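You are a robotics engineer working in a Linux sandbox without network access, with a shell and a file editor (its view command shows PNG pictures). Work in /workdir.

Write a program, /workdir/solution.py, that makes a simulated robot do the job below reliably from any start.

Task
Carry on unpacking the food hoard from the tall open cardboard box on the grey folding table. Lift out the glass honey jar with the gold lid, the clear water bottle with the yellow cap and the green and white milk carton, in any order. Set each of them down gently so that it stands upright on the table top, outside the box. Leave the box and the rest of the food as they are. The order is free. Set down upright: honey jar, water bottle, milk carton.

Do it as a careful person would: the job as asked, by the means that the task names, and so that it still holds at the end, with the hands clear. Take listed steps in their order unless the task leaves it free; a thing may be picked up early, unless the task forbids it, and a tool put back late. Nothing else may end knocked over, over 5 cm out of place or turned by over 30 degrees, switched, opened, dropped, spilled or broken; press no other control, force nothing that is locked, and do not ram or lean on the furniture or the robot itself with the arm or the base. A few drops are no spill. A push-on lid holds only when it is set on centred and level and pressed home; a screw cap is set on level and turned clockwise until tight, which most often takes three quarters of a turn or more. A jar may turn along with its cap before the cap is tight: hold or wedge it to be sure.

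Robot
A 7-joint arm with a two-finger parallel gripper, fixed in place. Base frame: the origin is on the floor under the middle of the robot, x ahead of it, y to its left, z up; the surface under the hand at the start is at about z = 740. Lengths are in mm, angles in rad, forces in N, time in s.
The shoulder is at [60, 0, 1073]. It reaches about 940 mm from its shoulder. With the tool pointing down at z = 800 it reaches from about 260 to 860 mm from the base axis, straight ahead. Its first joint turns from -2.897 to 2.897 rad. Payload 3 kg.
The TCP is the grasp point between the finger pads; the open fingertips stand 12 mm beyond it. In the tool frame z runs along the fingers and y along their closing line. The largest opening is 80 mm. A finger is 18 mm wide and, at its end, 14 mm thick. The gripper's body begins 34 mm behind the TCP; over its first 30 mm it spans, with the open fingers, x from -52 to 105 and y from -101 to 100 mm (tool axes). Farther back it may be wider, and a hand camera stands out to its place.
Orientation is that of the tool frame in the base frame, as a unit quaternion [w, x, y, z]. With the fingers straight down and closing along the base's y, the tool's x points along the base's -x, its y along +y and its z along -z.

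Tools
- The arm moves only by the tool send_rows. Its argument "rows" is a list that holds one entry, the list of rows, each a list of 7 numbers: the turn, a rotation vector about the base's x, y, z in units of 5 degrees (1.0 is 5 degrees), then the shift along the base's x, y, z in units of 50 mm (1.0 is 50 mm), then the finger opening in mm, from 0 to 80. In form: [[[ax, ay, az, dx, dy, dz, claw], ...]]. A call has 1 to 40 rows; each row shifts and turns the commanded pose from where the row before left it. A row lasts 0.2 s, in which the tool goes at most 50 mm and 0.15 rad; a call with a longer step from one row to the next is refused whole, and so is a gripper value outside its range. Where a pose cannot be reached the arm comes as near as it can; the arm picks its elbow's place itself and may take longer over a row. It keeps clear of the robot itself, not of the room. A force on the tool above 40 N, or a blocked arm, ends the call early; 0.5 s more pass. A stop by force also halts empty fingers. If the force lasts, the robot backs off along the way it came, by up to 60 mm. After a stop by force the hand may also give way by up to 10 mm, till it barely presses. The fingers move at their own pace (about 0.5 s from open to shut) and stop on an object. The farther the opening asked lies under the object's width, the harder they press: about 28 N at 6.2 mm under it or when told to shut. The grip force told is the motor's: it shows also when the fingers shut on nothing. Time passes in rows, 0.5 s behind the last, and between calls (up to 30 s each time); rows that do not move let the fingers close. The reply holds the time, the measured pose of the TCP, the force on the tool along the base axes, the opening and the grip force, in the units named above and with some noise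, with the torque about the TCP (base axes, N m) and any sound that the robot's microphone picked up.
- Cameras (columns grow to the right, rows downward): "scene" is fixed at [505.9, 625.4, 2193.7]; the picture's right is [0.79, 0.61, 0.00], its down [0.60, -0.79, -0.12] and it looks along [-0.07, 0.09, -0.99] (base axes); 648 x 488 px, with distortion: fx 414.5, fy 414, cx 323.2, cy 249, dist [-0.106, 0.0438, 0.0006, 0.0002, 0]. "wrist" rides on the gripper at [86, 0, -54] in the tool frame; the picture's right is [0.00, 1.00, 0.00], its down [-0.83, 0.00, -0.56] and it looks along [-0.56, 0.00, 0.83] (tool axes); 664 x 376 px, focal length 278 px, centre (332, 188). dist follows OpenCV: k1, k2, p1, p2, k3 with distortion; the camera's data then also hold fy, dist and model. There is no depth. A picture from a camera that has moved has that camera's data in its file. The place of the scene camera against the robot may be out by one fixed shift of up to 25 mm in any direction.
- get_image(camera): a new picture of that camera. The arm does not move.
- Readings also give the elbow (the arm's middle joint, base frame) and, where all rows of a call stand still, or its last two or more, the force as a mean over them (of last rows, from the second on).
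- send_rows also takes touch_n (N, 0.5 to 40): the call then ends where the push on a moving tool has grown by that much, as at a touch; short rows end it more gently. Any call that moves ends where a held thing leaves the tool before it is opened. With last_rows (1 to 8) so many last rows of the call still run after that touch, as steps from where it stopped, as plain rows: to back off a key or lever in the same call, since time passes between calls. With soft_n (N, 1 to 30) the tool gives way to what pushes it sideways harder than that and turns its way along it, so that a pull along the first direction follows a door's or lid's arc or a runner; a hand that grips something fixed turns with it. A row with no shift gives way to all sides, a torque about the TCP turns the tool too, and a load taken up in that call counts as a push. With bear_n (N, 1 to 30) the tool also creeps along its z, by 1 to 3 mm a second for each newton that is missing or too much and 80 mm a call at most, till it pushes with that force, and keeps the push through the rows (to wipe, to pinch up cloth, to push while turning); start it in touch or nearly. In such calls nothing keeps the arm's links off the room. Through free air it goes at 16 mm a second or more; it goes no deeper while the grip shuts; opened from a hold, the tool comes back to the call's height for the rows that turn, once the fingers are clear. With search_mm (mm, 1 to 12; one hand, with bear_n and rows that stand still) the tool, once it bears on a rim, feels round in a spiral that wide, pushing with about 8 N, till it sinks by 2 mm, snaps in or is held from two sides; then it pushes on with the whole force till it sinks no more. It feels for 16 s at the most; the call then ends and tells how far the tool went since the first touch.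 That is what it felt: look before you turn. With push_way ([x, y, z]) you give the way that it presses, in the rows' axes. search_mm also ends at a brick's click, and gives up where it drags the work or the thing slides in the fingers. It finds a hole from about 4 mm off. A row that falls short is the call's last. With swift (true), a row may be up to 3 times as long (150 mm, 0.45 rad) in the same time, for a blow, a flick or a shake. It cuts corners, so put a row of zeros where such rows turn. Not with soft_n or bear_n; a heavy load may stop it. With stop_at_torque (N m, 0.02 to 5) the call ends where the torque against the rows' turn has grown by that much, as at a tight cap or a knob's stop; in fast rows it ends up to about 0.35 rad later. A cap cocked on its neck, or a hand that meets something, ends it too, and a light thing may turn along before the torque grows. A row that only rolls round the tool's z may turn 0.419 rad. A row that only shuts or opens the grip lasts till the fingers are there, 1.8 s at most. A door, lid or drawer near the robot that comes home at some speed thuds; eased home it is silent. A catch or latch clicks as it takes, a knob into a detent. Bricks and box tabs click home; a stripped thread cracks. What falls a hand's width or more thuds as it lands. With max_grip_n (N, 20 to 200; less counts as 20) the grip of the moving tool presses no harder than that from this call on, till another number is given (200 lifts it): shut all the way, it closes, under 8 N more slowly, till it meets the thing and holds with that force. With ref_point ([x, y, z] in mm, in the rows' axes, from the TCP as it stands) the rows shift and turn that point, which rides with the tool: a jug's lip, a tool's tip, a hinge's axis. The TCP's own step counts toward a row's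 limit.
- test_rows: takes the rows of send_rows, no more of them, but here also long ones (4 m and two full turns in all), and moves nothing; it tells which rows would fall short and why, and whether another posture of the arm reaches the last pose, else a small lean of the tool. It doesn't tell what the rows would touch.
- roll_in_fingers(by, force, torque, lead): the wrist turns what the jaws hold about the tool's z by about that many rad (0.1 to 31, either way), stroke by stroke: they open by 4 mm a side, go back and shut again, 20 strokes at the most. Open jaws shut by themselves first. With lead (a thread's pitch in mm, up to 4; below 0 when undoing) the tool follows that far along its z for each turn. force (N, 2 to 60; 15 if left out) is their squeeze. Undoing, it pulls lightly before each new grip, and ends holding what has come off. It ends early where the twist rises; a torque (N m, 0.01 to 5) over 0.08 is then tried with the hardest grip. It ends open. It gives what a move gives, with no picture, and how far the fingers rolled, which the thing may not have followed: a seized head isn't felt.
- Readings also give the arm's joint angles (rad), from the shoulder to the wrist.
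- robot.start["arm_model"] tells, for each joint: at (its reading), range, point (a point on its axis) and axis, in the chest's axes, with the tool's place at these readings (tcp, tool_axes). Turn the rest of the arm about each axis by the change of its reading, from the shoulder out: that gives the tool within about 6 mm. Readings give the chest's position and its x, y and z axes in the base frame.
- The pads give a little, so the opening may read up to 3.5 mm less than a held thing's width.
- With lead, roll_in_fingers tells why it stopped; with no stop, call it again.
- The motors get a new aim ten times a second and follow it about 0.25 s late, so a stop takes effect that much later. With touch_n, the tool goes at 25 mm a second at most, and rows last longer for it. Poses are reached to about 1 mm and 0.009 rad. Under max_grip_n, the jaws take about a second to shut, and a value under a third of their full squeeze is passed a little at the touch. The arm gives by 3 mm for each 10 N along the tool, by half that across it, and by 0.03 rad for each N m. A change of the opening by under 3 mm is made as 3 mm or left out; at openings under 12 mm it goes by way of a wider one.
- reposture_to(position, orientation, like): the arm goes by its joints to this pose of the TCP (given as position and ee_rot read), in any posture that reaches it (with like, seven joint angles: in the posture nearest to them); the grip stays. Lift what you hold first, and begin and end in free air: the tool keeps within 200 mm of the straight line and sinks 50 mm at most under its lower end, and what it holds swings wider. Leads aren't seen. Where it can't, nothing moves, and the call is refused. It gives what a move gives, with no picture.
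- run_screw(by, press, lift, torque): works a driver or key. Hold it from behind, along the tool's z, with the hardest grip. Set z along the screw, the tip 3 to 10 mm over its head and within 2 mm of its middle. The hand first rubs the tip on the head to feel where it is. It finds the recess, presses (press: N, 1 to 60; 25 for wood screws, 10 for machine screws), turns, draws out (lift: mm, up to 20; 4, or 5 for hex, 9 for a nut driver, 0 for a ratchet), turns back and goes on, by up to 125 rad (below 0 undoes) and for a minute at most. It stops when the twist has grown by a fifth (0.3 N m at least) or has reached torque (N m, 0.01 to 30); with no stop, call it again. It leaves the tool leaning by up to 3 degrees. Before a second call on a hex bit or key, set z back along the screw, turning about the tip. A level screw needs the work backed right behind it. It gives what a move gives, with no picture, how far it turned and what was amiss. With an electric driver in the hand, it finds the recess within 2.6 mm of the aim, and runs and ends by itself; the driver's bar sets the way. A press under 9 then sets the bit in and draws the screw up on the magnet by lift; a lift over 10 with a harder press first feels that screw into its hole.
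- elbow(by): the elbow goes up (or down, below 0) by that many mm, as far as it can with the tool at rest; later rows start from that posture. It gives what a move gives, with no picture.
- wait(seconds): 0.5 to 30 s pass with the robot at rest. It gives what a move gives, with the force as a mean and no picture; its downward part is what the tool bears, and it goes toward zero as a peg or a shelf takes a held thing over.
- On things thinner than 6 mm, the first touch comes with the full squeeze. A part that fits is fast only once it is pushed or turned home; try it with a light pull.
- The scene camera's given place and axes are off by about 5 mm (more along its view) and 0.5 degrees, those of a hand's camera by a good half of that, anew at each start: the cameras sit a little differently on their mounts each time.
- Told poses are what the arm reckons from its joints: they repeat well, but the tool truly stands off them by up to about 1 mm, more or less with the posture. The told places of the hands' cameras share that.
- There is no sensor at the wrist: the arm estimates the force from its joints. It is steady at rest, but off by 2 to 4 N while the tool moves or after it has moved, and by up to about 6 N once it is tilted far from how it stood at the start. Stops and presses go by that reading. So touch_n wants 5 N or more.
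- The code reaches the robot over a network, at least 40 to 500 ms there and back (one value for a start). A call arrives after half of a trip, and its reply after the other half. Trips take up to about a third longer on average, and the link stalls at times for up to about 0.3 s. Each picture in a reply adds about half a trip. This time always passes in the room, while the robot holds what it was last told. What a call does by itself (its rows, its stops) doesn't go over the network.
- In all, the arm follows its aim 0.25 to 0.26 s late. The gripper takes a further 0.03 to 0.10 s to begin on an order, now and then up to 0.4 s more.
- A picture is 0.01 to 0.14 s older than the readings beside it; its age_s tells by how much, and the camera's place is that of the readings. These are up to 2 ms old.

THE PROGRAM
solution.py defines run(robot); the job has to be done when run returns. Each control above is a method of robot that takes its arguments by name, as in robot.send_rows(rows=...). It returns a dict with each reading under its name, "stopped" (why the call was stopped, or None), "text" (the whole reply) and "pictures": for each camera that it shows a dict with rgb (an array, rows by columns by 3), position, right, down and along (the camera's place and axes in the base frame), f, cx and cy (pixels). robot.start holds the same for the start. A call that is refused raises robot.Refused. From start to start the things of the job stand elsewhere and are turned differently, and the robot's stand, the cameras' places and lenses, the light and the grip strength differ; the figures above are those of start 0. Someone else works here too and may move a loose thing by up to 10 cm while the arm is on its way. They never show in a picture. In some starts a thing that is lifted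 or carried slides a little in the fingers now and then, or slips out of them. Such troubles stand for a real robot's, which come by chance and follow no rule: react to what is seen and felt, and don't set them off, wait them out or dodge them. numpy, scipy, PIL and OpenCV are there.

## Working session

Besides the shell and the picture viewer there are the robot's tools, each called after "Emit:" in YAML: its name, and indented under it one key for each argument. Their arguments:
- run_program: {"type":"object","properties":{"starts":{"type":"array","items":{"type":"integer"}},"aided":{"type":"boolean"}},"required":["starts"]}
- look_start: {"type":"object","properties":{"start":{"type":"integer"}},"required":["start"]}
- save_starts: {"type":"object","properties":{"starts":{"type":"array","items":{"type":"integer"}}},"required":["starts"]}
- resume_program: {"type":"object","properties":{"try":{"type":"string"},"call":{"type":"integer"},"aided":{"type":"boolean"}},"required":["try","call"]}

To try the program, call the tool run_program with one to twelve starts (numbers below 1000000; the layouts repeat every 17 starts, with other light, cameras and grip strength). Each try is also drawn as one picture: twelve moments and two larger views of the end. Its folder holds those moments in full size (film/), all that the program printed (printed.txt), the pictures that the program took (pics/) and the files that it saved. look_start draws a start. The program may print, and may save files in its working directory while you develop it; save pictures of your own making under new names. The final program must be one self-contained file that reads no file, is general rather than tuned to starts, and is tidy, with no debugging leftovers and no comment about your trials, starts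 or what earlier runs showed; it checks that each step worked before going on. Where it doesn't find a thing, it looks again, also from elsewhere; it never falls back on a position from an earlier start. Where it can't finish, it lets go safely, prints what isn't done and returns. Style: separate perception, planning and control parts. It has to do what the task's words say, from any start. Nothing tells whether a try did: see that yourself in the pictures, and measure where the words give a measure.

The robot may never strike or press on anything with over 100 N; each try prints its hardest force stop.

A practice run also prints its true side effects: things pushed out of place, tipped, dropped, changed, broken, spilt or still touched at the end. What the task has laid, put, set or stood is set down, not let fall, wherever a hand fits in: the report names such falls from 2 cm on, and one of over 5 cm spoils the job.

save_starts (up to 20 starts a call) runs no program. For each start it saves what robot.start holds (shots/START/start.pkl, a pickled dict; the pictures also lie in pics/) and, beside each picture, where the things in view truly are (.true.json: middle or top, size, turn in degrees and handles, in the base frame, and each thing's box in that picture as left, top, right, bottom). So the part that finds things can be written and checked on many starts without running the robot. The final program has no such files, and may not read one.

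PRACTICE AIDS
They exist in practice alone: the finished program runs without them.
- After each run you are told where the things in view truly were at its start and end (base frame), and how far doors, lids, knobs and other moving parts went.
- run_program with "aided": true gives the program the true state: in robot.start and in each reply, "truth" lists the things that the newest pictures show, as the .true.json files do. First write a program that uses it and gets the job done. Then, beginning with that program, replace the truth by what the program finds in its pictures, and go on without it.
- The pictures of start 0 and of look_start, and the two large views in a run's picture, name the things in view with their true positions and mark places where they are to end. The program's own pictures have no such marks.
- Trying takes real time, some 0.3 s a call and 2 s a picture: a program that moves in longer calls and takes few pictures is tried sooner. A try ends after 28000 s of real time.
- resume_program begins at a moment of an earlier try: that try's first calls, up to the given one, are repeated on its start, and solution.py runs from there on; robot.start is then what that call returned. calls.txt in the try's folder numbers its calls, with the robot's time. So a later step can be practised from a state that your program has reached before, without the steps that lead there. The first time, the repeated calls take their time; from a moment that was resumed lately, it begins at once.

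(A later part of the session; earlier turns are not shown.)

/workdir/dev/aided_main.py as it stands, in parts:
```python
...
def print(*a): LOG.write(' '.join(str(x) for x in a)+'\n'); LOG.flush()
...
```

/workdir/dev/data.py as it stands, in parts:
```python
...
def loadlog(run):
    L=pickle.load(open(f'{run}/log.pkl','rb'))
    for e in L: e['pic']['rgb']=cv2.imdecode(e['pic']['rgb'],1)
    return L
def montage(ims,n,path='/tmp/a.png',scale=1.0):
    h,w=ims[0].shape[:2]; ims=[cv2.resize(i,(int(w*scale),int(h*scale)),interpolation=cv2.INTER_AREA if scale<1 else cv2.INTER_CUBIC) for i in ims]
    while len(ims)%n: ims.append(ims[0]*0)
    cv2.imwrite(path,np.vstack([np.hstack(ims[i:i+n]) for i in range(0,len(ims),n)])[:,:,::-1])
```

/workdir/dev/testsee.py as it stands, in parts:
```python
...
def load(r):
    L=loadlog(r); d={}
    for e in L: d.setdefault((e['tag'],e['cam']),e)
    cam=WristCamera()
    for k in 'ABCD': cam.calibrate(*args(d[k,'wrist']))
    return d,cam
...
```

```bash
cd /workdir; cat dev/brief.sh; ls runs/028_start12; for s in 12 10; do echo == $s; cut -c1-210 runs/028_start$s/log.txt; done
```

```text
#!/bin/bash
# condensed logs
for d in "$@"; do echo "== $d"; grep -E "^SURVEY|^HANDLE|NOT THERE|left the tool|heard|fell short|REFUSED|Traceback|Error|blocked|above 40|END" $d/log.txt | sed -E 's/stopped in row [0-9]+: //; s/; the commanded pose is//' | cut -c1-190; done
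calls.txt
film
film.png
joints.pkl
log.pkl
log.txt
pics
printed.txt
solution.py
== 12
SURVEY t25 ('in', ['jar [ 0.5  1.6 -2.2]', 'bot [0.9 1.1 0.1]', 'car [ 0.9 -0.4  1.3]'], 'out', [], 3, 'lamp', 3)
HANDLE honey jar [ 655.5   92.6 1032.8] h -30 lean 0 open 80.0 short 0.0 rim False place [680. 380. 812.] merit 50
  21 take rows t36 [655.6, 92.3, 1102.4] o 80.0 g 0.1 F [1.0, 0.7, 0.7] q3 0.2  jar rel [ -1  -1 -91] foot 963 tilt 0 
  23 take rows t37 [655.5, 92.4, 1080.1] o 80.0 g 0.0 F [0.3, 0.7, 1.2] q3 0.2  jar rel [  0  -1 -69] foot 963 tilt 0 
  24 take rows t42 [655.4, 92.4, 1032.2] o 80.0 g 0.1 F [1.1, 0.5, 0.1] q3 0.2  jar rel [  0  -1 -21] foot 963 tilt 0 
  25 take rows t43 [655.3, 92.3, 1032.4] o 68.8 g 44.2 F [0.9, 0.1, 0.0] q3 0.2  jar rel [  1   0 -21] foot 963 tilt 0 
  26 lift rows t45 [655.3, 92.1, 1043.6] o 68.8 g 44.1 F [1.1, 0.6, -4.8] q3 0.2  jar rel [  1   0 -21] foot 975 tilt 0 
  27 lift rows t47 [655.6, 92.0, 1134.7] o 68.8 g 43.7 F [1.2, 0.9, -4.5] q3 0.2  jar rel [  0  -1 -21] foot 1066 tilt 0 
  28 deliver rows t51 [676.7, 349.2, 1134.9] o 0.0 g 34.6 F [-0.3, -0.8, 0.4] q3 0.3  jar rel [   1    3 -347] foot 740 tilt 0 FORCED: the held thing left the tool heard: thud
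  29 let_go rows t53 [676.7, 349.2, 1134.9] o 80.0 g 0.0 F [-0.3, -0.9, 0.3] q3 0.3  jar rel [   1    3 -347] foot 740 tilt 0 
  30 let_go rows t55 [676.6, 349.3, 1204.8] o 80.0 g 0.0 F [-0.1, 0.8, 0.6] q3 0.3  jar rel [   1    3 -417] foot 740 tilt 0 
SURVEY t69 ('in', ['bot [0.7 1.2 0.1]', 'car [ 0.9 -0.2  1.3]'], 'out', ['jar [ 2.3 -0.8  0.4]'], 3, 'lamp', 3)
HANDLE honey jar [680.3 351.2 812.4] h 0 lean 0 open 80.0 short 0.0 rim False place [680. 400. 812.] merit 54
  43 take rows t82 [679.7, 351.5, 882.1] o 80.0 g 0.1 F [0.5, 0.4, 0.5] q3 0.3  jar rel [ -2   0 -94] foot 740 tilt 0 
  45 take rows t83 [680.0, 351.0, 859.7] o 80.0 g 0.1 F [0.0, 0.1, 0.9] q3 0.3  jar rel [ -2   1 -72] foot 740 tilt 0 
  46 take rows t88 [680.1, 351.4, 811.2] o 80.0 g 0.2 F [0.0, -0.1, 0.9] q3 0.3  jar rel [ -2   1 -23] foot 740 tilt 0 
  47 take rows t89 [680.0, 351.2, 811.6] o 68.8 g 44.0 F [-0.8, 0.5, 0.4] q3 0.3  jar rel [ -1  -1 -24] foot 740 tilt 0 
  48 lift rows t91 [680.2, 350.8, 823.1] o 68.8 g 43.9 F [1.1, 0.7, -6.3] q3 0.3  jar rel [  0  -2 -23] foot 751 tilt 0 
  49 lift rows t92 [679.9, 350.6, 882.2] o 68.8 g 43.8 F [0.2, -0.3, -6.3] q3 0.3  jar rel [ -1  -2 -23] foot 810 tilt 0 
  50 deliver rows t94 [679.8, 400.4, 849.4] o 68.8 g 43.6 F [-0.1, 0.1, -5.6] q3 0.3  jar rel [  0  -1 -23] foot 778 tilt 0 
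  51 deliver/lower rows t98 [679.9, 399.6, 811.5] o 68.8 g 43.8 F [0.5, -0.5, -3.1] q3 0.3  jar rel [  0  -2 -24] foot 740 tilt 0 stopped in row 20: the force on the tool changed by as much as was ask
  52 let_go rows t104 [680.1, 399.6, 811.8] o 80.0 g 0.1 F [1.0, -0.6, -1.0] q3 0.3  jar rel [  0  -2 -24] foot 740 tilt 0 
  53 let_go rows t106 [679.8, 400.0, 881.4] o 80.0 g 0.1 F [0.9, 0.1, -1.5] q3 0.3  jar rel [  0  -2 -93] foot 740 tilt 0 
SURVEY t121 ('in', ['bot [ 0.8  1.1 -0.2]', 'car [ 0.9 -0.5  1.2]'], 'out', ['jar [ 0.9 -0.9  0.5]'], 3, 'lamp', 3)
HANDLE water bottle [ 675.8  -24.9 1049.8] h 0 lean 0 open 42.0 short 0.0 rim False place [780. 300. 937.] merit 48
  67 take rows t126 [676.5, -24.2, 1119.9] o 41.9 g 0.1 F [0.5, 0.3, 1.0] q3 0.0  bot rel [  -2   -2 -160] foot 853 tilt 0 
  69 take rows t127 [675.8, -24.8, 1098.0] o 41.9 g 0.1 F [0.4, 0.3, 0.6] q3 0.0  bot rel [  -1   -1 -138] foot 853 tilt 0 
  70 take rows t132 [676.2, -24.8, 1049.8] o 41.9 g 0.0 F [0.5, 1.6, -0.2] q3 0.0  bot rel [ -1  -1 -90] foot 853 tilt 0 
  71 take rows t133 [676.4, -25.0, 1050.4] o 26.2 g 43.5 F [0.4, 0.7, 1.8] q3 0.0  bot rel [ -1  -1 -90] foot 853 tilt 0 
  72 lift rows t135 [675.6, -24.7, 1061.0] o 25.6 g 43.8 F [0.1, 0.5, -4.2] q3 0.0  bot rel [ -1   0 -91] foot 864 tilt 0 
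  73 lift rows t138 [675.4, -25.4, 1263.4] o 25.3 g 44.1 F [0.5, -0.4, -4.6] q3 0.0  bot rel [ -1  -1 -91] foot 1066 tilt 0 
  74 deliver rows t144 [738.2, 283.2, 1085.1] o 0.0 g 30.6 F [0.0, -0.9, 0.7] q3 0.2  bot rel [  -1   -1 -239] foot 740 tilt 0 FORCED: the held thing left the tool heard: thud
  75 let_go rows t146 [738.2, 283.2, 1085.1] o 79.4 g 0.0 F [0.0, -1.0, 0.9] q3 0.2  bot rel [  -1   -1 -239] foot 740 tilt 0 
  76 let_go rows t148 [738.1, 282.6, 1155.0] o 79.4 g 0.1 F [-0.3, 0.9, -2.4] q3 0.2  bot rel [  -1   -1 -309] foot 740 tilt 0 
SURVEY t160 ('in', ['car [ 1.1 -0.3  1.4]'], 'out', ['jar [ 1.3 -1.  -0.1]', 'bot [ 1.9 -0.2  0.8]'], 3, 'lamp', 3)
HANDLE water bottle [738.9 281.8 937.8] h 0 lean 0 open 55.0 short 0.0 rim False place [780. 280. 937.] merit 54
  90 take rows t168 [739.2, 282.6, 1007.6] o 55.4 g 0.0 F [-0.7, -0.1, 0.5] q3 0.2  bot rel [  -2   -1 -162] foot 740 tilt 0 
  92 take rows t170 [739.4, 282.2, 985.7] o 55.4 g 0.1 F [-0.4, -0.2, 0.5] q3 0.2  bot rel [  -2    0 -140] foot 740 tilt 0 
  93 take rows t174 [739.1, 282.2, 937.3] o 55.4 g 0.1 F [0.0, -0.6, 0.5] q3 0.2  bot rel [ -2   0 -91] foot 740 tilt 0 
  94 take rows t175 [739.0, 282.2, 937.3] o 25.0 g 44.1 F [-0.3, -0.3, 0.2] q3 0.2  bot rel [ -1  -1 -90] foot 740 tilt 0 
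  95 lift rows t177 [738.6, 282.0, 949.1] o 25.0 g 44.2 F [1.8, 0.3, -5.0] q3 0.2  bot rel [ -2  -2 -91] foot 752 tilt 0 
  96 lift rows t179 [738.8, 281.5, 1007.9] o 25.0 g 44.0 F [0.5, 0.1, -5.2] q3 0.3  bot rel [ -1  -2 -91] foot 810 tilt 0 
  97 deliver rows t180 [780.2, 279.6, 974.1] o 25.0 g 44.3 F [1.5, 0.3, -4.3] q3 0.2  bot rel [ -1  -2 -91] foot 777 tilt 0 
  98 deliver/lower rows t185 [780.4, 280.5, 937.4] o 25.0 g 43.9 F [0.2, -0.3, -3.2] q3 0.2  bot rel [ -1  -2 -90] foot 740 tilt 0 stopped in row 21: the force on the tool changed by as much as was ask
  99 let_go rows t191 [780.4, 280.5, 937.4] o 80.0 g 0.0 F [0.2, -0.3, -0.6] q3 0.2  bot rel [ -1  -2 -91] foot 740 tilt 0 
  100 let_go rows t193 [779.9, 280.4, 1007.5] o 80.0 g 0.0 F [0.3, 0.3, -0.2] q3 0.2  bot rel [  -1   -1 -162] foot 740 tilt 0 
SURVEY t207 ('in', ['car [ 1.  -0.5  0.8]'], 'out', ['jar [ 1.4 -1.4 -0.3]', 'bot [0.8 0.1 1.9]'], 3, 'lamp', 3)
HANDLE-EASE milk carton [ 636.   -94.5 1042.8] h 9 lean 0 open 80.0 short 13.0 rim True place [500. 400. 917.] merit 43
  114 take rows t211 [635.6, -94.6, 1112.7] o 80.0 g 0.2 F [0.2, -0.2, 1.9] q3 -0.1  car rel [  -1    1 -158] foot 853 tilt 0 
  116 take rows t213 [635.3, -95.1, 1089.8] o 80.0 g 0.0 F [0.6, -0.8, 1.6] q3 -0.1  car rel [   0    1 -135] foot 853 tilt 0 
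  117 take rows t218 [635.6, -95.1, 1041.8] o 80.0 g 0.1 F [0.6, 0.9, 1.5] q3 -0.1  car rel [ -1   1 -87] foot 853 tilt 0 stopped in row 21: the force on the tool changed by as much as was ask
  118 take rows t219 [635.6, -95.2, 1042.2] o 80.0 g 0.1 F [0.4, 1.2, 1.2] q3 -0.1  car rel [ -1   1 -87] foot 853 tilt 0 
  119 take rows t220 [635.7, -94.5, 1042.7] o 58.9 g 44.0 F [0.0, 1.0, 1.3] q3 -0.1  car rel [ -1   0 -88] foot 853 tilt 0 
  120 ease rows t222 [635.2, -94.8, 1046.3] o 58.9 g 43.5 F [-0.1, 0.6, -3.2] q3 -0.1  car rel [  0   0 -87] foot 857 tilt 0 
  121 ease rows t224 [636.0, -79.4, 1049.1] o 58.9 g 44.3 F [0.8, 0.0, -4.3] q3 -0.0  car rel [  0  -1 -88] foot 860 tilt 0 
  122 ease rows t225 [636.2, -79.5, 1043.5] o 58.9 g 43.8 F [1.0, 0.2, -4.4] q3 -0.0  car rel [  0   0 -88] foot 854 tilt 0 
  123 let_go rows t231 [635.7, -79.4, 1043.3] o 79.7 g 0.0 F [0.8, 0.0, 0.4] q3 -0.0  car rel [  0  -1 -88] foot 853 tilt 0 
  124 let_go rows t233 [635.2, -79.6, 1113.4] o 79.7 g 0.0 F [0.2, 0.6, -0.2] q3 -0.0  car rel [   1    0 -158] foot 853 tilt 0 
SURVEY t247 ('in', ['car [0.6 0.6 1.1]'], 'out', ['jar [ 1.3 -0.7 -0.4]', 'bot [0.9 0.1 1.6]'], 3, 'lamp', 3)
HANDLE milk carton [ 636.6  -79.4 1031.1] h 8 lean 0 open 72.0 short 1.0 rim False place [500. 400. 917.] merit 43
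  138 take rows t251 [637.0, -78.4, 1100.6] o 71.7 g 0.0 F [0.8, -0.3, 1.8] q3 -0.0  car rel [  -1   -2 -146] foot 853 tilt 0 
  140 take rows t252 [636.6, -79.3, 1078.4] o 71.7 g 0.0 F [0.5, 0.0, -0.7] q3 -0.0  car rel [  -1   -1 -123] foot 853 tilt 0 
  141 take rows t257 [637.0, -79.2, 1029.7] o 71.7 g 0.1 F [-1.1, 0.7, 0.3] q3 -0.0  car rel [ -1  -1 -75] foot 853 tilt 0 
  142 take rows t258 [636.9, -79.1, 1030.2] o 58.9 g 44.3 F [-1.2, 0.6, 0.1] q3 -0.0  car rel [ -1  -1 -75] foot 853 tilt 0 
  143 lift rows t260 [637.0, -79.3, 1041.8] o 58.9 g 43.5 F [-0.8, 0.5, -5.3] q3 -0.0  car rel [ -1  -1 -75] foot 865 tilt 0 
  144 lift rows t263 [636.6, -79.5, 1240.6] o 58.9 g 44.3 F [0.4, -0.4, -4.6] q3 -0.0  car rel [ -1   0 -76] foot 1064 tilt 0 
  145 deliver rows t269 [500.6, 396.4, 1241.7] o 0.0 g 34.3 F [0.7, 1.2, -1.0] q3 0.4  car rel [   1    8 -401] foot 740 tilt 0 FORCED: the held thing left the tool heard: thud
  146 let_go rows t271 [500.6, 396.4, 1241.7] o 80.0 g 0.0 F [0.8, 1.3, -1.0] q3 0.4  car rel [   1    8 -401] foot 740 tilt 0 
  147 let_go rows t272 [500.2, 396.4, 1310.9] o 80.0 g 0.0 F [-0.1, 1.2, 1.0] q3 0.4  car rel [   2    8 -470] foot 740 tilt 0 
SURVEY t285 ('in', [], 'out', ['jar [ 1.2 -0.9  0.2]', 'bot [1.  0.5 2.1]', 'car [-3.4 -0.9 -8.7]'], 3, 'lamp', 2)
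HANDLE milk carton [498.6 403.1 908.3] h -45 lean 0 open 80.0 short 1.0 rim False place [460. 420. 917.] merit 40
  160 take rows t292 [498.3, 403.6, 977.3] o 80.0 g 0.1 F [-0.1, 0.8, -0.4] q3 0.5  car rel [   4    0 -136] foot 740 tilt 0 
  NOT THERE
  162 let_go rows t293 [498.3, 403.5, 977.5] o 80.0 g 0.1 F [-0.2, 0.7, -0.2] q3 0.5  car rel [   4    0 -136] foot 740 tilt 0 
  163 let_go rows t295 [498.5, 404.3, 1047.3] o 80.0 g 0.1 F [0.8, -0.3, 0.3] q3 0.6  car rel [   4    0 -206] foot 740 tilt 0 
SURVEY t310 ('in', [], 'out', ['jar [ 1.6 -1.1  0. ]', 'bot [0.8 0.1 2.2]', 'car [-3.5 -1.7 -9.9]'], 3, 'lamp', 2)
HANDLE milk carton [498.5 402.3 907.1] h -44 lean 0 open 80.0 short 1.0 rim False place [520. 420. 917.] merit 41
  177 take rows t317 [497.8, 401.5, 977.2] o 80.0 g 0.0 F [0.2, -0.6, -0.4] q3 0.5  car rel [   4    2 -136] foot 740 tilt 0 
  NOT THERE
  179 let_go rows t319 [497.8, 401.6, 977.1] o 80.0 g 0.0 F [0.2, -0.5, -0.4] q3 0.5  car rel [   4    2 -136] foot 740 tilt 0 
  180 let_go rows t321 [498.1, 402.1, 1047.6] o 80.0 g 0.1 F [0.7, -0.1, -1.3] q3 0.5  car rel [   4    2 -207] foot 740 tilt 0 
SURVEY t336 ('in', [], 'out', ['jar [ 1.2 -1.  -0.4]', 'bot [1.1 0.1 1.6]', 'car [-3.9 -1.7 -9.5]'], 3, 'lamp', 3)
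HANDLE milk carton [498.1 402.3 907.5] h -45 lean 0 open 80.0 short 1.0 rim False place [460. 420. 917.] merit 40
  194 take rows t344 [498.7, 401.4, 976.7] o 80.0 g 0.0 F [0.6, 1.1, -0.4] q3 0.5  car rel [   3    3 -136] foot 740 tilt 0 
  NOT THERE
  196 let_go rows t345 [498.7, 401.5, 976.7] o 80.0 g 0.0 F [0.6, 1.1, -0.4] q3 0.5  car rel [   3    2 -136] foot 740 tilt 0 
  197 let_go rows t347 [498.5, 401.4, 1047.6] o 80.0 g 0.1 F [0.0, 0.1, -1.1] q3 0.6  car rel [   4    3 -207] foot 740 tilt 0 
SURVEY t363 ('in', [], 'out', ['jar [ 0.9 -0.9  0.6]', 'bot [ 1.3 -0.   1.8]', 'car [ -1.9  -1.6 -11.5]'], 3, 'lamp', 2)
HANDLE milk carton [500.1 402.4 905.5] h -45 lean 0 open 80.0 short 1.0 rim False place [460. 420. 917.] merit 40
  211 take rows t370 [500.6, 404.4, 976.2] o 80.0 g 0.1 F [-0.8, -0.3, 0.5] q3 0.5  car rel [   1    0 -135] foot 740 tilt 0 
  NOT THERE
  213 let_go rows t371 [500.2, 403.6, 976.0] o 80.0 g 0.3 F [-0.6, -0.3, -0.2] q3 0.5  car rel [   2    0 -135] foot 740 tilt 0 
  214 let_go rows t373 [499.9, 403.6, 1046.3] o 80.0 g 0.0 F [0.4, 0.2, 1.0] q3 0.5  car rel [   2    0 -205] foot 740 tilt 0 
SURVEY t388 ('in', [], 'out', ['jar [ 1.  -0.8  0.8]', 'bot [0.9 0.4 2.1]', 'car [ -2.5  -1.3 -11.2]'], 3, 'lamp', 3)
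HANDLE milk carton [499.5 402.7 905.8] h -45 lean 0 open 80.0 short 1.0 rim False place [460. 420. 917.] merit 40
  228 take rows t396 [499.1, 401.9, 976.3] o 80.0 g 0.0 F [1.1, 0.0, -0.2] q3 0.5  car rel [   3    2 -135] foot 740 tilt 0 
  NOT THERE
  230 let_go rows t398 [499.1, 402.2, 976.4] o 80.0 g 0.1 F [0.9, -0.2, -0.5] q3 0.5  car rel [   3    2 -135] foot 740 tilt 0 
  231 let_go rows t399 [498.7, 402.0, 1046.6] o 80.0 g 0.0 F [0.0, -1.2, -0.9] q3 0.6  car rel [   3    2 -206] foot 740 tilt 0 
SURVEY t413 ('in', [], 'out', ['jar [ 1.4 -0.9 -0.2]', 'bot [0.9 0.5 2.7]', 'car [ -2.4  -1.7 -10.8]'], 3, 'lamp', 3)
HANDLE milk carton [499.6 402.3 906.2] h -44 lean 0 open 80.0 short 1.0 rim False place [520. 420. 917.] merit 41
  245 take rows t420 [498.7, 402.3, 974.9] o 80.0 g 0.0 F [0.4, 0.2, 0.3] q3 0.5  car rel [   3    2 -134] foot 740 tilt 0 
  NOT THERE
  247 let_go rows t421 [498.8, 402.2, 975.4] o 80.0 g 0.0 F [0.1, 0.0, 0.3] q3 0.5  car rel [   3    2 -134] foot 740 tilt 0 
  248 let_go rows t423 [499.1, 402.8, 1045.9] o 80.0 g 0.0 F [1.1, 0.3, -0.5] q3 0.5  car rel [   3    1 -205] foot 740 tilt 0 
SURVEY t437 ('in', [], 'out', ['jar [ 1.9 -0.7 -1.3]', 'bot [1.2 0.2 1.4]', 'car [ -2.8  -1.1 -11.2]'], 3, 'lamp', 2)
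END t 436.8
== 10
SURVEY t25 ('in', ['jar [ 1.7  1.1 -0.7]', 'bot [ 1.1  0.6 -0.6]', 'car [ 1.   0.3 -0.3]'], 'out', [], 3, 'lamp', 1)
HANDLE honey jar [ 656.7   91.1 1036.3] h 0 lean 0 open 80.0 short 2.0 rim False place [680. 400. 814.] merit 46
  21 take rows t34 [656.9, 91.2, 1106.9] o 80.0 g 0.1 F [-0.4, -1.5, 0.3] q3 0.1  jar rel [ -2  -1 -96] foot 963 tilt 0 
  23 take rows t36 [656.9, 90.9, 1083.5] o 80.0 g 0.0 F [-1.0, -0.4, 1.5] q3 0.1  jar rel [ -2  -1 -72] foot 963 tilt 0 
  24 take rows t40 [656.4, 90.9, 1036.9] o 80.0 g 0.0 F [-1.2, -1.3, 0.8] q3 0.1  jar rel [ -1  -1 -26] foot 963 tilt 0 
  25 take rows t42 [656.4, 90.8, 1036.9] o 68.8 g 35.4 F [-1.2, -1.4, 0.8] q3 0.1  jar rel [ -1  -1 -26] foot 963 tilt 0 
  26 lift rows t43 [656.7, 91.0, 1049.6] o 68.8 g 34.7 F [-1.0, 0.0, -6.2] q3 0.1  jar rel [ -1  -1 -26] foot 976 tilt 0 
  27 lift rows t45 [656.5, 91.5, 1138.3] o 0.0 g 19.4 F [-0.4, -0.7, -1.1] q3 0.1  stopped in row 7: the held thing left the tool; the commanded pose is 
  28 let_go rows t47 [656.5, 91.5, 1138.3] o 80.0 g 0.0 F [-0.5, -0.7, -1.1] q3 0.1  
  29 let_go rows t49 [656.1, 91.5, 1208.1] o 80.0 g 0.1 F [-1.2, -1.3, 0.2] q3 0.1  
SURVEY t60 ('in', ['jar [-9.4 13.7  2.9]', 'bot [ 1.3  0.6 -0.9]', 'car [ 0.9  0.3 -0.7]'], 'out', [], 3, 'lamp', 1)
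HANDLE water bottle [ 676.3  -26.4 1049.1] h 0 lean 0 open 42.0 short 0.0 rim False place [560. 420. 937.] merit 46
  42 take rows t69 [677.2, -25.7, 1119.4] o 41.9 g 0.1 F [-0.4, -1.3, -0.1] q3 0.0  bot rel [  -2   -1 -159] foot 853 tilt 0 
  44 take rows t71 [676.3, -25.8, 1097.3] o 41.9 g 0.1 F [-0.6, -0.7, 0.3] q3 0.0  bot rel [  -1   -1 -137] foot 853 tilt 0 
  45 take rows t76 [676.7, -25.6, 1049.1] o 41.9 g 0.0 F [-0.9, -0.6, 0.3] q3 0.0  bot rel [ -2  -1 -89] foot 853 tilt 0 
  46 take rows t77 [676.5, -26.0, 1049.0] o 27.2 g 35.2 F [-1.5, -1.1, -0.7] q3 0.0  bot rel [ -2   0 -89] foot 853 tilt 0 
  47 lift rows t79 [676.0, -26.4, 1060.3] o 26.9 g 35.3 F [-0.7, -0.4, -4.9] q3 0.0  bot rel [ -1   0 -89] foot 865 tilt 0 
  48 lift rows t82 [676.2, -26.1, 1262.1] o 26.9 g 34.9 F [0.0, -1.2, -6.0] q3 0.0  bot rel [  0  -1 -89] foot 1066 tilt 0 
  49 deliver rows t87 [577.3, 299.9, 1297.4] o 0.0 g 26.9 F [-1.6, -1.7, -1.4] q3 0.3  bot rel [  -1    0 -451] foot 740 tilt 0 FORCED: the held thing left the tool heard: thud
  50 let_go rows t89 [577.3, 299.9, 1297.5] o 79.7 g 0.2 F [-1.7, -1.7, -1.4] q3 0.3  bot rel [  -1    0 -452] foot 740 tilt 0 
  51 let_go rows t91 [577.4, 299.8, 1368.0] o 79.7 g 0.0 F [0.2, -0.9, -1.0] q3 0.3  bot rel [  -1    0 -522] foot 740 tilt 0 
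SURVEY t105 ('in', ['jar [-9.3 13.8  2. ]', 'car [1.1 0.6 0.3]'], 'out', ['bot [ 1.3  1.1 -1.3]'], 3, 'lamp', 2)
HANDLE water bottle [577.3 301.1 935.7] h 0 lean 0 open 55.0 short 0.0 rim False place [600. 400. 937.] merit 52
  64 take rows t120 [577.1, 302.3, 1005.5] o 54.7 g 0.2 F [-0.9, -0.2, 0.5] q3 0.3  bot rel [  -1   -2 -160] foot 740 tilt 0 
  66 take rows t122 [576.5, 301.9, 983.0] o 54.7 g 0.0 F [-0.4, -0.6, 0.5] q3 0.3  bot rel [   0   -2 -137] foot 740 tilt 0 
  67 take rows t127 [577.2, 302.0, 934.5] o 54.7 g 0.0 F [-0.8, -0.6, 0.7] q3 0.3  bot rel [ -1  -2 -88] foot 740 tilt 0 
  68 take rows t128 [577.2, 302.0, 934.7] o 27.5 g 34.7 F [-0.4, -1.2, 0.7] q3 0.3  bot rel [ -1  -2 -88] foot 740 tilt 0 
  69 lift rows t130 [577.0, 302.1, 946.0] o 27.5 g 34.7 F [-0.9, -2.2, -4.7] q3 0.3  bot rel [ -1  -1 -88] foot 751 tilt 0 
  70 lift rows t131 [576.3, 301.5, 1006.0] o 27.5 g 34.9 F [0.6, 0.8, -5.3] q3 0.3  bot rel [ -1  -2 -88] foot 811 tilt 0 
  71 deliver rows t133 [599.6, 400.1, 974.9] o 26.2 g 34.6 F [0.2, -0.8, -2.1] q3 0.3  bot rel [ -2  -1 -92] foot 777 tilt 0 
  72 deliver/lower rows t138 [600.1, 400.4, 938.1] o 26.2 g 34.7 F [0.5, -0.8, -2.0] q3 0.3  bot rel [ -1  -1 -91] foot 740 tilt 0 stopped in row 20: the force on the tool changed by as much as was ask
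  73 let_go rows t144 [599.4, 399.6, 938.4] o 80.0 g 0.1 F [-0.4, -0.7, -0.1] q3 0.3  bot rel [  0  -1 -92] foot 740 tilt 0 
  74 let_go rows t146 [599.8, 399.8, 1008.5] o 80.0 g 0.1 F [-0.4, -1.9, -0.8] q3 0.3  bot rel [  -1   -1 -162] foot 740 tilt 0 
SURVEY t161 ('in', ['jar [-9.7 13.1  4.1]', 'car [ 0.9  0.1 -0.5]'], 'out', ['bot [ 1.3  1.5 -2. ]'], 3, 'lamp', 2)
HANDLE-EASE milk carton [ 635.9  -95.9 1044.5] h 9 lean 0 open 80.0 short 16.0 rim True place [740. 320. 917.] merit 46
  88 take rows t168 [635.8, -95.9, 1115.1] o 80.0 g 0.0 F [0.1, -0.9, -1.7] q3 -0.1  car rel [  -1    0 -160] foot 853 tilt 0 
  90 take rows t170 [635.9, -96.2, 1092.5] o 80.0 g 0.1 F [0.3, -0.4, 1.1] q3 -0.1  car rel [  -1    0 -138] foot 853 tilt 0 
  91 take rows t174 [636.1, -95.9, 1042.3] o 80.0 g 0.0 F [-1.3, -0.7, 5.5] q3 -0.1  car rel [ -1   0 -87] foot 853 tilt 0 
  92 take rows t176 [636.2, -96.3, 1042.1] o 59.2 g 34.7 F [-0.5, -2.4, 5.1] q3 -0.1  car rel [ -1   0 -87] foot 853 tilt 0 
  93 ease rows t177 [635.4, -95.5, 1043.2] o 59.2 g 34.8 F [-1.0, -1.1, -5.9] q3 -0.1  car rel [ -1   0 -87] foot 854 tilt 1 
  94 ease rows t180 [636.3, -80.9, 1046.2] o 59.2 g 35.2 F [0.1, -0.9, -5.7] q3 -0.1  car rel [  0   1 -87] foot 857 tilt 1 
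  95 ease rows t181 [635.8, -80.9, 1042.6] o 59.2 g 34.9 F [0.6, -0.7, -1.0] q3 -0.1  car rel [  0   1 -88] foot 853 tilt 1 
  96 let_go rows t188 [636.0, -80.9, 1042.7] o 80.0 g 0.0 F [-0.3, -1.3, -1.2] q3 -0.1  car rel [  0   2 -88] foot 853 tilt 0 
  97 let_go rows t190 [635.3, -80.9, 1111.1] o 80.0 g 0.1 F [0.4, -0.4, -1.1] q3 -0.1  car rel [   1    2 -156] foot 853 tilt 0 
SURVEY t205 ('in', ['jar [-10.2  14.5   0.3]', 'car [1.1 1.  0.7]'], 'out', ['bot [ 1.3  1.6 -2.5]'], 3, 'lamp', 2)
HANDLE milk carton [ 637.1  -78.  1030.7] h 8 lean 0 open 80.0 short 1.0 rim False place [740. 320. 917.] merit 46
  111 take rows t212 [637.1, -77.6, 1100.9] o 80.0 g 0.0 F [-1.5, -1.1, 0.5] q3 -0.0  car rel [  -1   -1 -146] foot 853 tilt 0 
  113 take rows t213 [637.3, -77.6, 1079.2] o 80.0 g 0.0 F [-0.3, -2.3, -0.4] q3 -0.0  car rel [  -1   -1 -124] foot 853 tilt 0 
  114 take rows t218 [637.4, -77.6, 1030.5] o 80.0 g 0.1 F [-0.4, -1.0, 1.4] q3 -0.0  car rel [ -1  -1 -76] foot 853 tilt 0 
  115 take rows t219 [637.4, -77.9, 1030.7] o 59.2 g 35.2 F [-0.4, -1.7, 3.4] q3 -0.0  car rel [ -1   0 -76] foot 853 tilt 0 
  116 lift rows t221 [637.4, -77.1, 1042.0] o 59.2 g 35.1 F [-0.6, -0.7, -5.6] q3 -0.0  car rel [ -1  -1 -76] foot 865 tilt 0 
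  117 lift rows t224 [637.3, -77.1, 1242.0] o 59.2 g 35.1 F [-1.5, -2.0, -5.6] q3 -0.0  car rel [ -1  -1 -76] foot 1064 tilt 0 
  118 deliver rows t230 [662.1, 284.0, 1234.3] o 0.0 g 27.0 F [0.3, -1.1, -1.4] q3 0.2  car rel [ -12    8 -393] foot 740 tilt 0 FORCED: the held thing left the tool heard: thud
  119 let_go rows t231 [662.1, 284.0, 1234.3] o 80.0 g 0.1 F [0.3, -1.0, -1.4] q3 0.2  car rel [ -12    8 -393] foot 740 tilt 0 
  120 let_go rows t233 [660.3, 283.5, 1297.6] o 80.0 g 0.0 F [-0.6, -1.8, -1.3] q3 0.2  car rel [ -10    8 -457] foot 740 tilt 0 
SURVEY t246 ('in', ['jar [-9.  12.7  6.3]'], 'out', ['bot [ 1.1  0.7 -3.9]', 'car [ 0.6 -0.1 -1.2]'], 3, 'lamp', 2)
HANDLE milk carton [651.8 292.5 916.5] h -180 lean 25 open 80.0 short 2.0 rim False place [780.  380.  917.7] merit 33
  133 take rows t258 [652.2, 292.6, 986.6] o 80.0 g 0.1 F [0.5, 1.7, -0.2] q3 0.5  car rel [  -2   -1 -146] foot 740 tilt 0 
  135 take rows t260 [652.5, 293.0, 965.1] o 80.0 g 0.1 F [-0.2, 0.5, 1.2] q3 0.5  car rel [  -2   -1 -124] foot 740 tilt 0 
  136 take rows t264 [652.7, 292.8, 916.0] o 80.0 g 0.0 F [-0.1, -0.4, -0.2] q3 0.5  car rel [ -3  -1 -75] foot 740 tilt 0 
  137 take rows t266 [652.7, 293.0, 916.3] o 59.2 g 35.2 F [0.2, -0.7, -1.2] q3 0.5  car rel [ -3  -1 -74] foot 740 tilt 0 
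  138 lift rows t267 [652.6, 292.7, 927.2] o 59.2 g 35.1 F [0.4, -0.5, -5.0] q3 0.5  car rel [ -3  -2 -74] foot 751 tilt 0 
  139 lift rows t269 [652.2, 293.3, 986.5] o 0.0 g 23.9 F [1.2, -1.1, 0.7] q3 0.5  car rel [   0   13 -146] foot 740 tilt 0 stopped in row 5: the held thing left the tool; the commanded pose is 
  140 let_go rows t271 [652.3, 293.4, 986.4] o 80.0 g 0.0 F [0.7, -0.6, 0.8] q3 0.5  car rel [   0   13 -145] foot 740 tilt 0 
  141 let_go rows t272 [652.4, 293.0, 1056.5] o 80.0 g 0.0 F [1.5, -0.8, -0.4] q3 0.5  car rel [   0   13 -216] foot 740 tilt 0 
SURVEY t291 ('in', ['jar [-9.  12.5  6.7]'], 'out', ['bot [ 1.2  1.2 -3.5]', 'car [ 1.   0.5 -1.4]'], 3, 'lamp', 2)
HANDLE milk carton [653.  306.5 923.6] h 3 lean 0 open 80.0 short 9.0 rim False place [740. 320. 925.] merit 40
  155 take rows t300 [652.6, 307.4, 993.3] o 80.0 g 0.0 F [-1.2, -1.0, -0.4] q3 0.3  car rel [  -1   -1 -152] foot 740 tilt 0 
  157 take rows t302 [653.0, 306.9, 971.5] o 80.0 g 0.1 F [-2.0, 0.0, 0.6] q3 0.3  car rel [  -1   -1 -130] foot 740 tilt 0 
  158 take rows t306 [652.6, 307.0, 922.6] o 80.0 g 0.1 F [-0.8, -0.6, 0.5] q3 0.3  car rel [ -1  -1 -82] foot 740 tilt 0 
  159 take rows t307 [652.4, 307.2, 923.9] o 58.9 g 35.1 F [-2.3, -0.4, 0.4] q3 0.3  car rel [  0   0 -82] foot 740 tilt 0 stopped in row 1: the force on the tool passed its limit at 40 N (the 
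  160 lift rows t309 [653.0, 308.0, 935.6] o 58.9 g 35.2 F [0.6, -0.4, -5.5] q3 0.3  car rel [ -1  -1 -83] foot 752 tilt 0 
  161 lift rows t310 [653.0, 307.1, 994.1] o 58.9 g 34.7 F [-1.6, -0.6, -7.0] q3 0.3  car rel [ -1  -1 -86] foot 806 tilt 0 
  162 deliver rows t312 [740.4, 319.4, 963.4] o 58.9 g 34.6 F [-2.1, -0.9, -5.4] q3 0.2  car rel [ -1   0 -86] foot 776 tilt 0 
  163 deliver/lower rows t316 [739.5, 319.6, 933.4] o 58.9 g 34.8 F [-1.0, -1.1, -2.7] q3 0.2  car rel [  0  -1 -91] foot 740 tilt 0 stopped in row 17: the force on the tool changed by as much as was ask
  164 deliver/lower rows t318 [739.5, 319.6, 933.4] o 58.9 g 34.8 F [-1.8, -0.9, -2.4] q3 0.2  car rel [  0  -1 -92] foot 740 tilt 0 stopped in row 5: the force on the tool changed by as much as was aske
  165 let_go rows t323 [739.6, 319.6, 933.6] o 80.0 g 0.1 F [-1.7, -0.9, -0.2] q3 0.2  car rel [ -1  -1 -93] foot 740 tilt 0 
  166 let_go rows t325 [739.5, 319.6, 1003.4] o 80.0 g 0.0 F [-0.4, -0.3, -1.2] q3 0.3  car rel [   0   -1 -162] foot 740 tilt 0 
SURVEY t341 ('in', ['jar [-9.3 12.8  5.3]'], 'out', ['bot [ 0.9  1.6 -2.1]', 'car [ 0.6  0.3 -0.5]'], 3, 'lamp', 2)
END t 341.2
```

```bash
cd /workdir; cat dev/replay.py dev/data.py; python - <<'E'
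import pickle
L=pickle.load(open('runs/028_start10/log.pkl','rb'))
for i,e in enumerate(L[:22]): print(i,e['tag'],e['n'],e['cam'],[round(x) for x in e['position']])
for t in L[14]['truth']: print(t)
E
```

```text
import sys, time, glob
sys.path.insert(0,'dev')
from data import *
exec(''.join(open(f).read() for f in sorted(glob.glob('dev/src/*.py'))+['dev/truthstub.py']))
np.set_printoptions(suppress=True, precision=1, linewidth=200)
def args(e):
    w,x,y,z=e['ee_rot']; return e['pic'],np.array(e['position']),Rotation.from_quat([x,y,z,w]),e['opening']
class Run:
    def __init__(s,r):
        s.L=loadlog(r)
        for e in s.L: e['tag']=e['tag'].removeprefix('survey/').removeprefix('survey_table/')
        s.cam=WristCamera(); s.name=r
        for e in [e for e in s.L if e['cam']=='wrist' and e['opening']>78][:3]: s.cam.calibrate(*args(e))
        n=int(r.split('start')[-1]); s.start=pickle.load(open(f'shots/{n%17}/start.pkl','rb')); s.arm=ArmModel(s.start)
        s.rounds=[]; prev=None
        for e in s.L:
            if e['tag']=='table_views' and prev!='table_views': s.rounds.append([])
            if s.rounds: s.rounds[-1].append(e)
            prev=e['tag']
    def view(s,e): return s.cam.view(*args(e)) if e['cam']=='wrist' else View(e['pic'])
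    def scene(s,i):
        R=s.rounds[i]; bv=[s.view(e) for e in R if e['tag'].startswith('survey_box') and e['cam']=='wrist'][:3]
        rough,_=match_box(bv[0],Grid(bv[0].position,400,8)); box=refine_box(rough,bv)
        tv=[s.view(e) for e in R if e['tag']=='table_views']
        for v in tv: v.hide(box.corners(0))
        return box,bv,tv
def showmap(tm,box,things=(),pts=()):
    im=np.dstack([np.clip(tm.room*2.5+40*(tm.room>0),0,255)]*3).astype(np.uint8)
    q=lambda p:tuple(np.rint((np.array(p[:2])-tm.grid.xy[0,0])/tm.grid.cell).astype(int).tolist())
    for P in box.prisms()+[p for t in things for p in t.prisms()]:
        x,y,yaw,a,b,r,_,_=P; c=[np.array([x,y])+u*(a+r)*heading_vector(yaw)[:2]+v*(b+r)*heading_vector(yaw+np.pi/2)[:2] for u,v in ((1,1),(1,-1),(-1,-1),(-1,1))]
        cv2.polylines(im,[np.array([q(p) for p in c])],True,(255,160,0))
    cv2.circle(im,q([60,0]),3,(255,0,0),-1)
    for p in pts: cv2.circle(im,q(p),2,(255,0,255),-1)
    return im[::-1].copy()
import pickle, cv2, glob, numpy as np
def loadlog(run):
    L=pickle.load(open(f'{run}/log.pkl','rb'))
    for e in L: e['pic']['rgb']=cv2.imdecode(e['pic']['rgb'],1)
    return L
def montage(ims,n,path='/tmp/a.png',scale=1.0):
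    h,w=ims[0].shape[:2]; ims=[cv2.resize(i,(int(w*scale),int(h*scale)),interpolation=cv2.INTER_AREA if scale<1 else cv2.INTER_CUBIC) for i in ims]
    while len(ims)%n: ims.append(ims[0]*0)
    cv2.imwrite(path,np.vstack([np.hstack(ims[i:i+n]) for i in range(0,len(ims),n)])[:,:,::-1])
0 survey/survey_box/box_guesses 1 scene [425, -152, 1232]
1 survey/survey_box 3 wrist [569, 15, 1287]
2 survey/survey_box/box_views 5 wrist [611, 98, 1187]
3 survey/survey_box/box_views 7 wrist [615, -70, 1187]
4 survey/survey_table 8 scene [615, -70, 1187]
5 survey/survey_table/table_views 10 wrist [836, 69, 1287]
6 survey/survey_table/table_views 12 wrist [630, 288, 1287]
7 survey/survey_table/table_views 14 wrist [364, 357, 1287]
8 survey/survey_box 16 wrist [559, 15, 1287]
9 survey/survey_box/box_views 18 wrist [610, 99, 1188]
10 survey/survey_box/box_views 20 wrist [605, -68, 1187]
11 take/still_there/still_there 22 wrist [657, 91, 1107]
12 survey/survey_table/table_views 31 wrist [836, 70, 1286]
13 survey/survey_table/table_views 33 wrist [629, 290, 1288]
14 survey/survey_table/table_views 35 wrist [363, 357, 1287]
15 survey/survey_box 37 wrist [559, 14, 1287]
16 survey/survey_box/box_views 39 wrist [610, 98, 1188]
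17 survey/survey_box/box_views 41 wrist [604, -69, 1187]
18 take/still_there/still_there 43 wrist [677, -26, 1119]
19 survey/survey_table/table_views 53 wrist [364, 358, 1288]
20 survey/survey_table/table_views 55 wrist [630, 290, 1287]
21 survey/survey_table/table_views 57 wrist [836, 68, 1288]
{'name': 'honey jar', 'centre': [617.0, 130.0, 1005.0], 'size': [70.0, 70.0, 96.0], 'yaw': -179.0, 'tilt': 23, 'foot_top_z': [941.0, 1068.0]}
{'name': 'folding table', 'top': [890.0, 155.0, 740.0], 'size': [1180.0, 700.0], 'yaw': 180.0}
{'name': 'water bottle', 'centre': [675.0, -27.0, 960.0], 'size': [64.0, 64.0, 213.0], 'yaw': 180.0, 'tilt': 0, 'foot_top_z': [853.0, 1066.0]}
{'name': 'long life milk carton', 'centre': [635.0, -96.0, 955.0], 'size': [90.0, 61.0, 203.0], 'yaw': 180.0, 'tilt': 0, 'foot_top_z': [853.0, 1056.0]}
{'name': 'lid', 'centre': [605.0, 142.0, 1046.0], 'size': [60.0, 59.0, 14.0], 'yaw': -179.0, 'tilt': 23, 'foot_top_z': [1023.0, 1069.0]}
{'name': 'tuck flap', 'centre': [435.0, 27.0, 1047.0], 'moves': 'turns', 'axis': [0.0, -1.0, 0.0], 'pivot': [437.0, 15.0, 1030.0], 'now': 3.0, 'shut_open': [0.0, 90.0]}
{'name': 'cardboard box lid', 'centre': [508.0, 20.0, 1029.0], 'handles': [[458.0, 163.0, 1028.0]], 'moves': 'turns', 'axis': [0.0, -1.0, 0.0], 'pivot': [576.0, 15.0, 1030.0], 'now': 180.2, 'shut_open': [0.0, 180.0]}
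```

```bash
cd /workdir; python - <<'E'
import sys; sys.path.insert(0,'dev')
from data import *
L=loadlog('runs/028_start10')
montage([L[i]['pic']['rgb'] for i in (9,16,-1,-3)],2,scale=1.3)
for t in L[-2]['truth']: print(t)
E
```

```text
{'name': 'honey jar', 'centre': [617.0, 130.0, 1005.0], 'size': [70.0, 70.0, 96.0], 'yaw': -179.0, 'tilt': 23, 'foot_top_z': [941.0, 1068.0]}
{'name': 'folding table', 'top': [890.0, 155.0, 740.0], 'size': [1180.0, 700.0], 'yaw': 180.0}
{'name': 'water bottle', 'centre': [599.0, 399.0, 846.0], 'size': [64.0, 64.0, 213.0], 'yaw': -177.0, 'tilt': 0, 'foot_top_z': [740.0, 953.0]}
{'name': 'long life milk carton', 'centre': [739.0, 319.0, 841.0], 'size': [90.0, 61.0, 203.0], 'yaw': -155.0, 'tilt': 0, 'foot_top_z': [740.0, 943.0]}
{'name': 'lid', 'centre': [605.0, 142.0, 1046.0], 'size': [60.0, 59.0, 14.0], 'yaw': -179.0, 'tilt': 23, 'foot_top_z': [1023.0, 1069.0]}
{'name': 'cardboard box lid', 'centre': [508.0, 20.0, 1028.0], 'handles': [[458.0, 163.0, 1027.0]], 'moves': 'turns', 'axis': [0.0, -1.0, 0.0], 'pivot': [576.0, 15.0, 1030.0], 'now': 180.6, 'shut_open': [0.0, 180.0]}
{'name': 'locking tongue', 'centre': [748.0, 13.0, 1017.0], 'handles': [[750.0, 35.0, 1021.0]], 'moves': 'turns', 'axis': [0.0, -1.0, 0.0], 'pivot': [748.0, 13.0, 1003.0], 'now': -6.0, 'shut_open': [0.0, 60.0]}
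{'name': 'locking tab', 'centre': [736.0, 13.0, 1001.0], 'handles': [[738.0, 40.0, 1001.0]], 'moves': 'turns', 'axis': [0.0, -1.0, 0.0], 'pivot': [724.0, 13.0, 1003.0], 'now': -0.1, 'shut_open': [0.0, 90.0]}
{'name': 'tuck flap', 'centre': [435.0, 27.0, 1046.0], 'moves': 'turns', 'axis': [0.0, -1.0, 0.0], 'pivot': [437.0, 15.0, 1029.0], 'now': 3.0, 'shut_open': [0.0, 90.0]}
{'name': 'can of kidney beans', 'centre': [662.0, 87.0, 908.0], 'size': [75.0, 75.0, 110.0], 'yaw': -71.0, 'tilt': 0, 'foot_top_z': [853.0, 963.0]}
{'name': 'tall cardboard box', 'centre': [650.0, 15.0, 885.0], 'size': [148.0, 312.0, 290.0], 'yaw': 180.0, 'tilt': 0, 'foot_top_z': [740.0, 1030.0]}
{'name': 'lid', 'centre': [739.0, 319.0, 941.0], 'size': [27.0, 27.0, 11.0], 'yaw': -155.0, 'tilt': 0, 'foot_top_z': [935.0, 946.0]}
{'name': 'trail meal pouch', 'centre': [650.0, 33.0, 838.0], 'size': [128.0, 34.0, 190.0], 'yaw': 180.0, 'tilt': 0, 'foot_top_z': [743.0, 933.0]}
{'name': 'lid', 'centre': [599.0, 399.0, 950.0], 'size': [32.0, 32.0, 13.0], 'yaw': -177.0, 'tilt': 0, 'foot_top_z': [943.0, 956.0]}
{'name': 'can of tomatoes', 'centre': [675.0, -27.0, 798.0], 'size': [75.0, 75.0, 110.0], 'yaw': 180.0, 'tilt': 0, 'foot_top_z': [743.0, 853.0]}
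{'name': 'can of tomatoes', 'centre': [635.0, -96.0, 798.0], 'size': [75.0, 75.0, 110.0], 'yaw': 180.0, 'tilt': 0, 'foot_top_z': [743.0, 853.0]}
```

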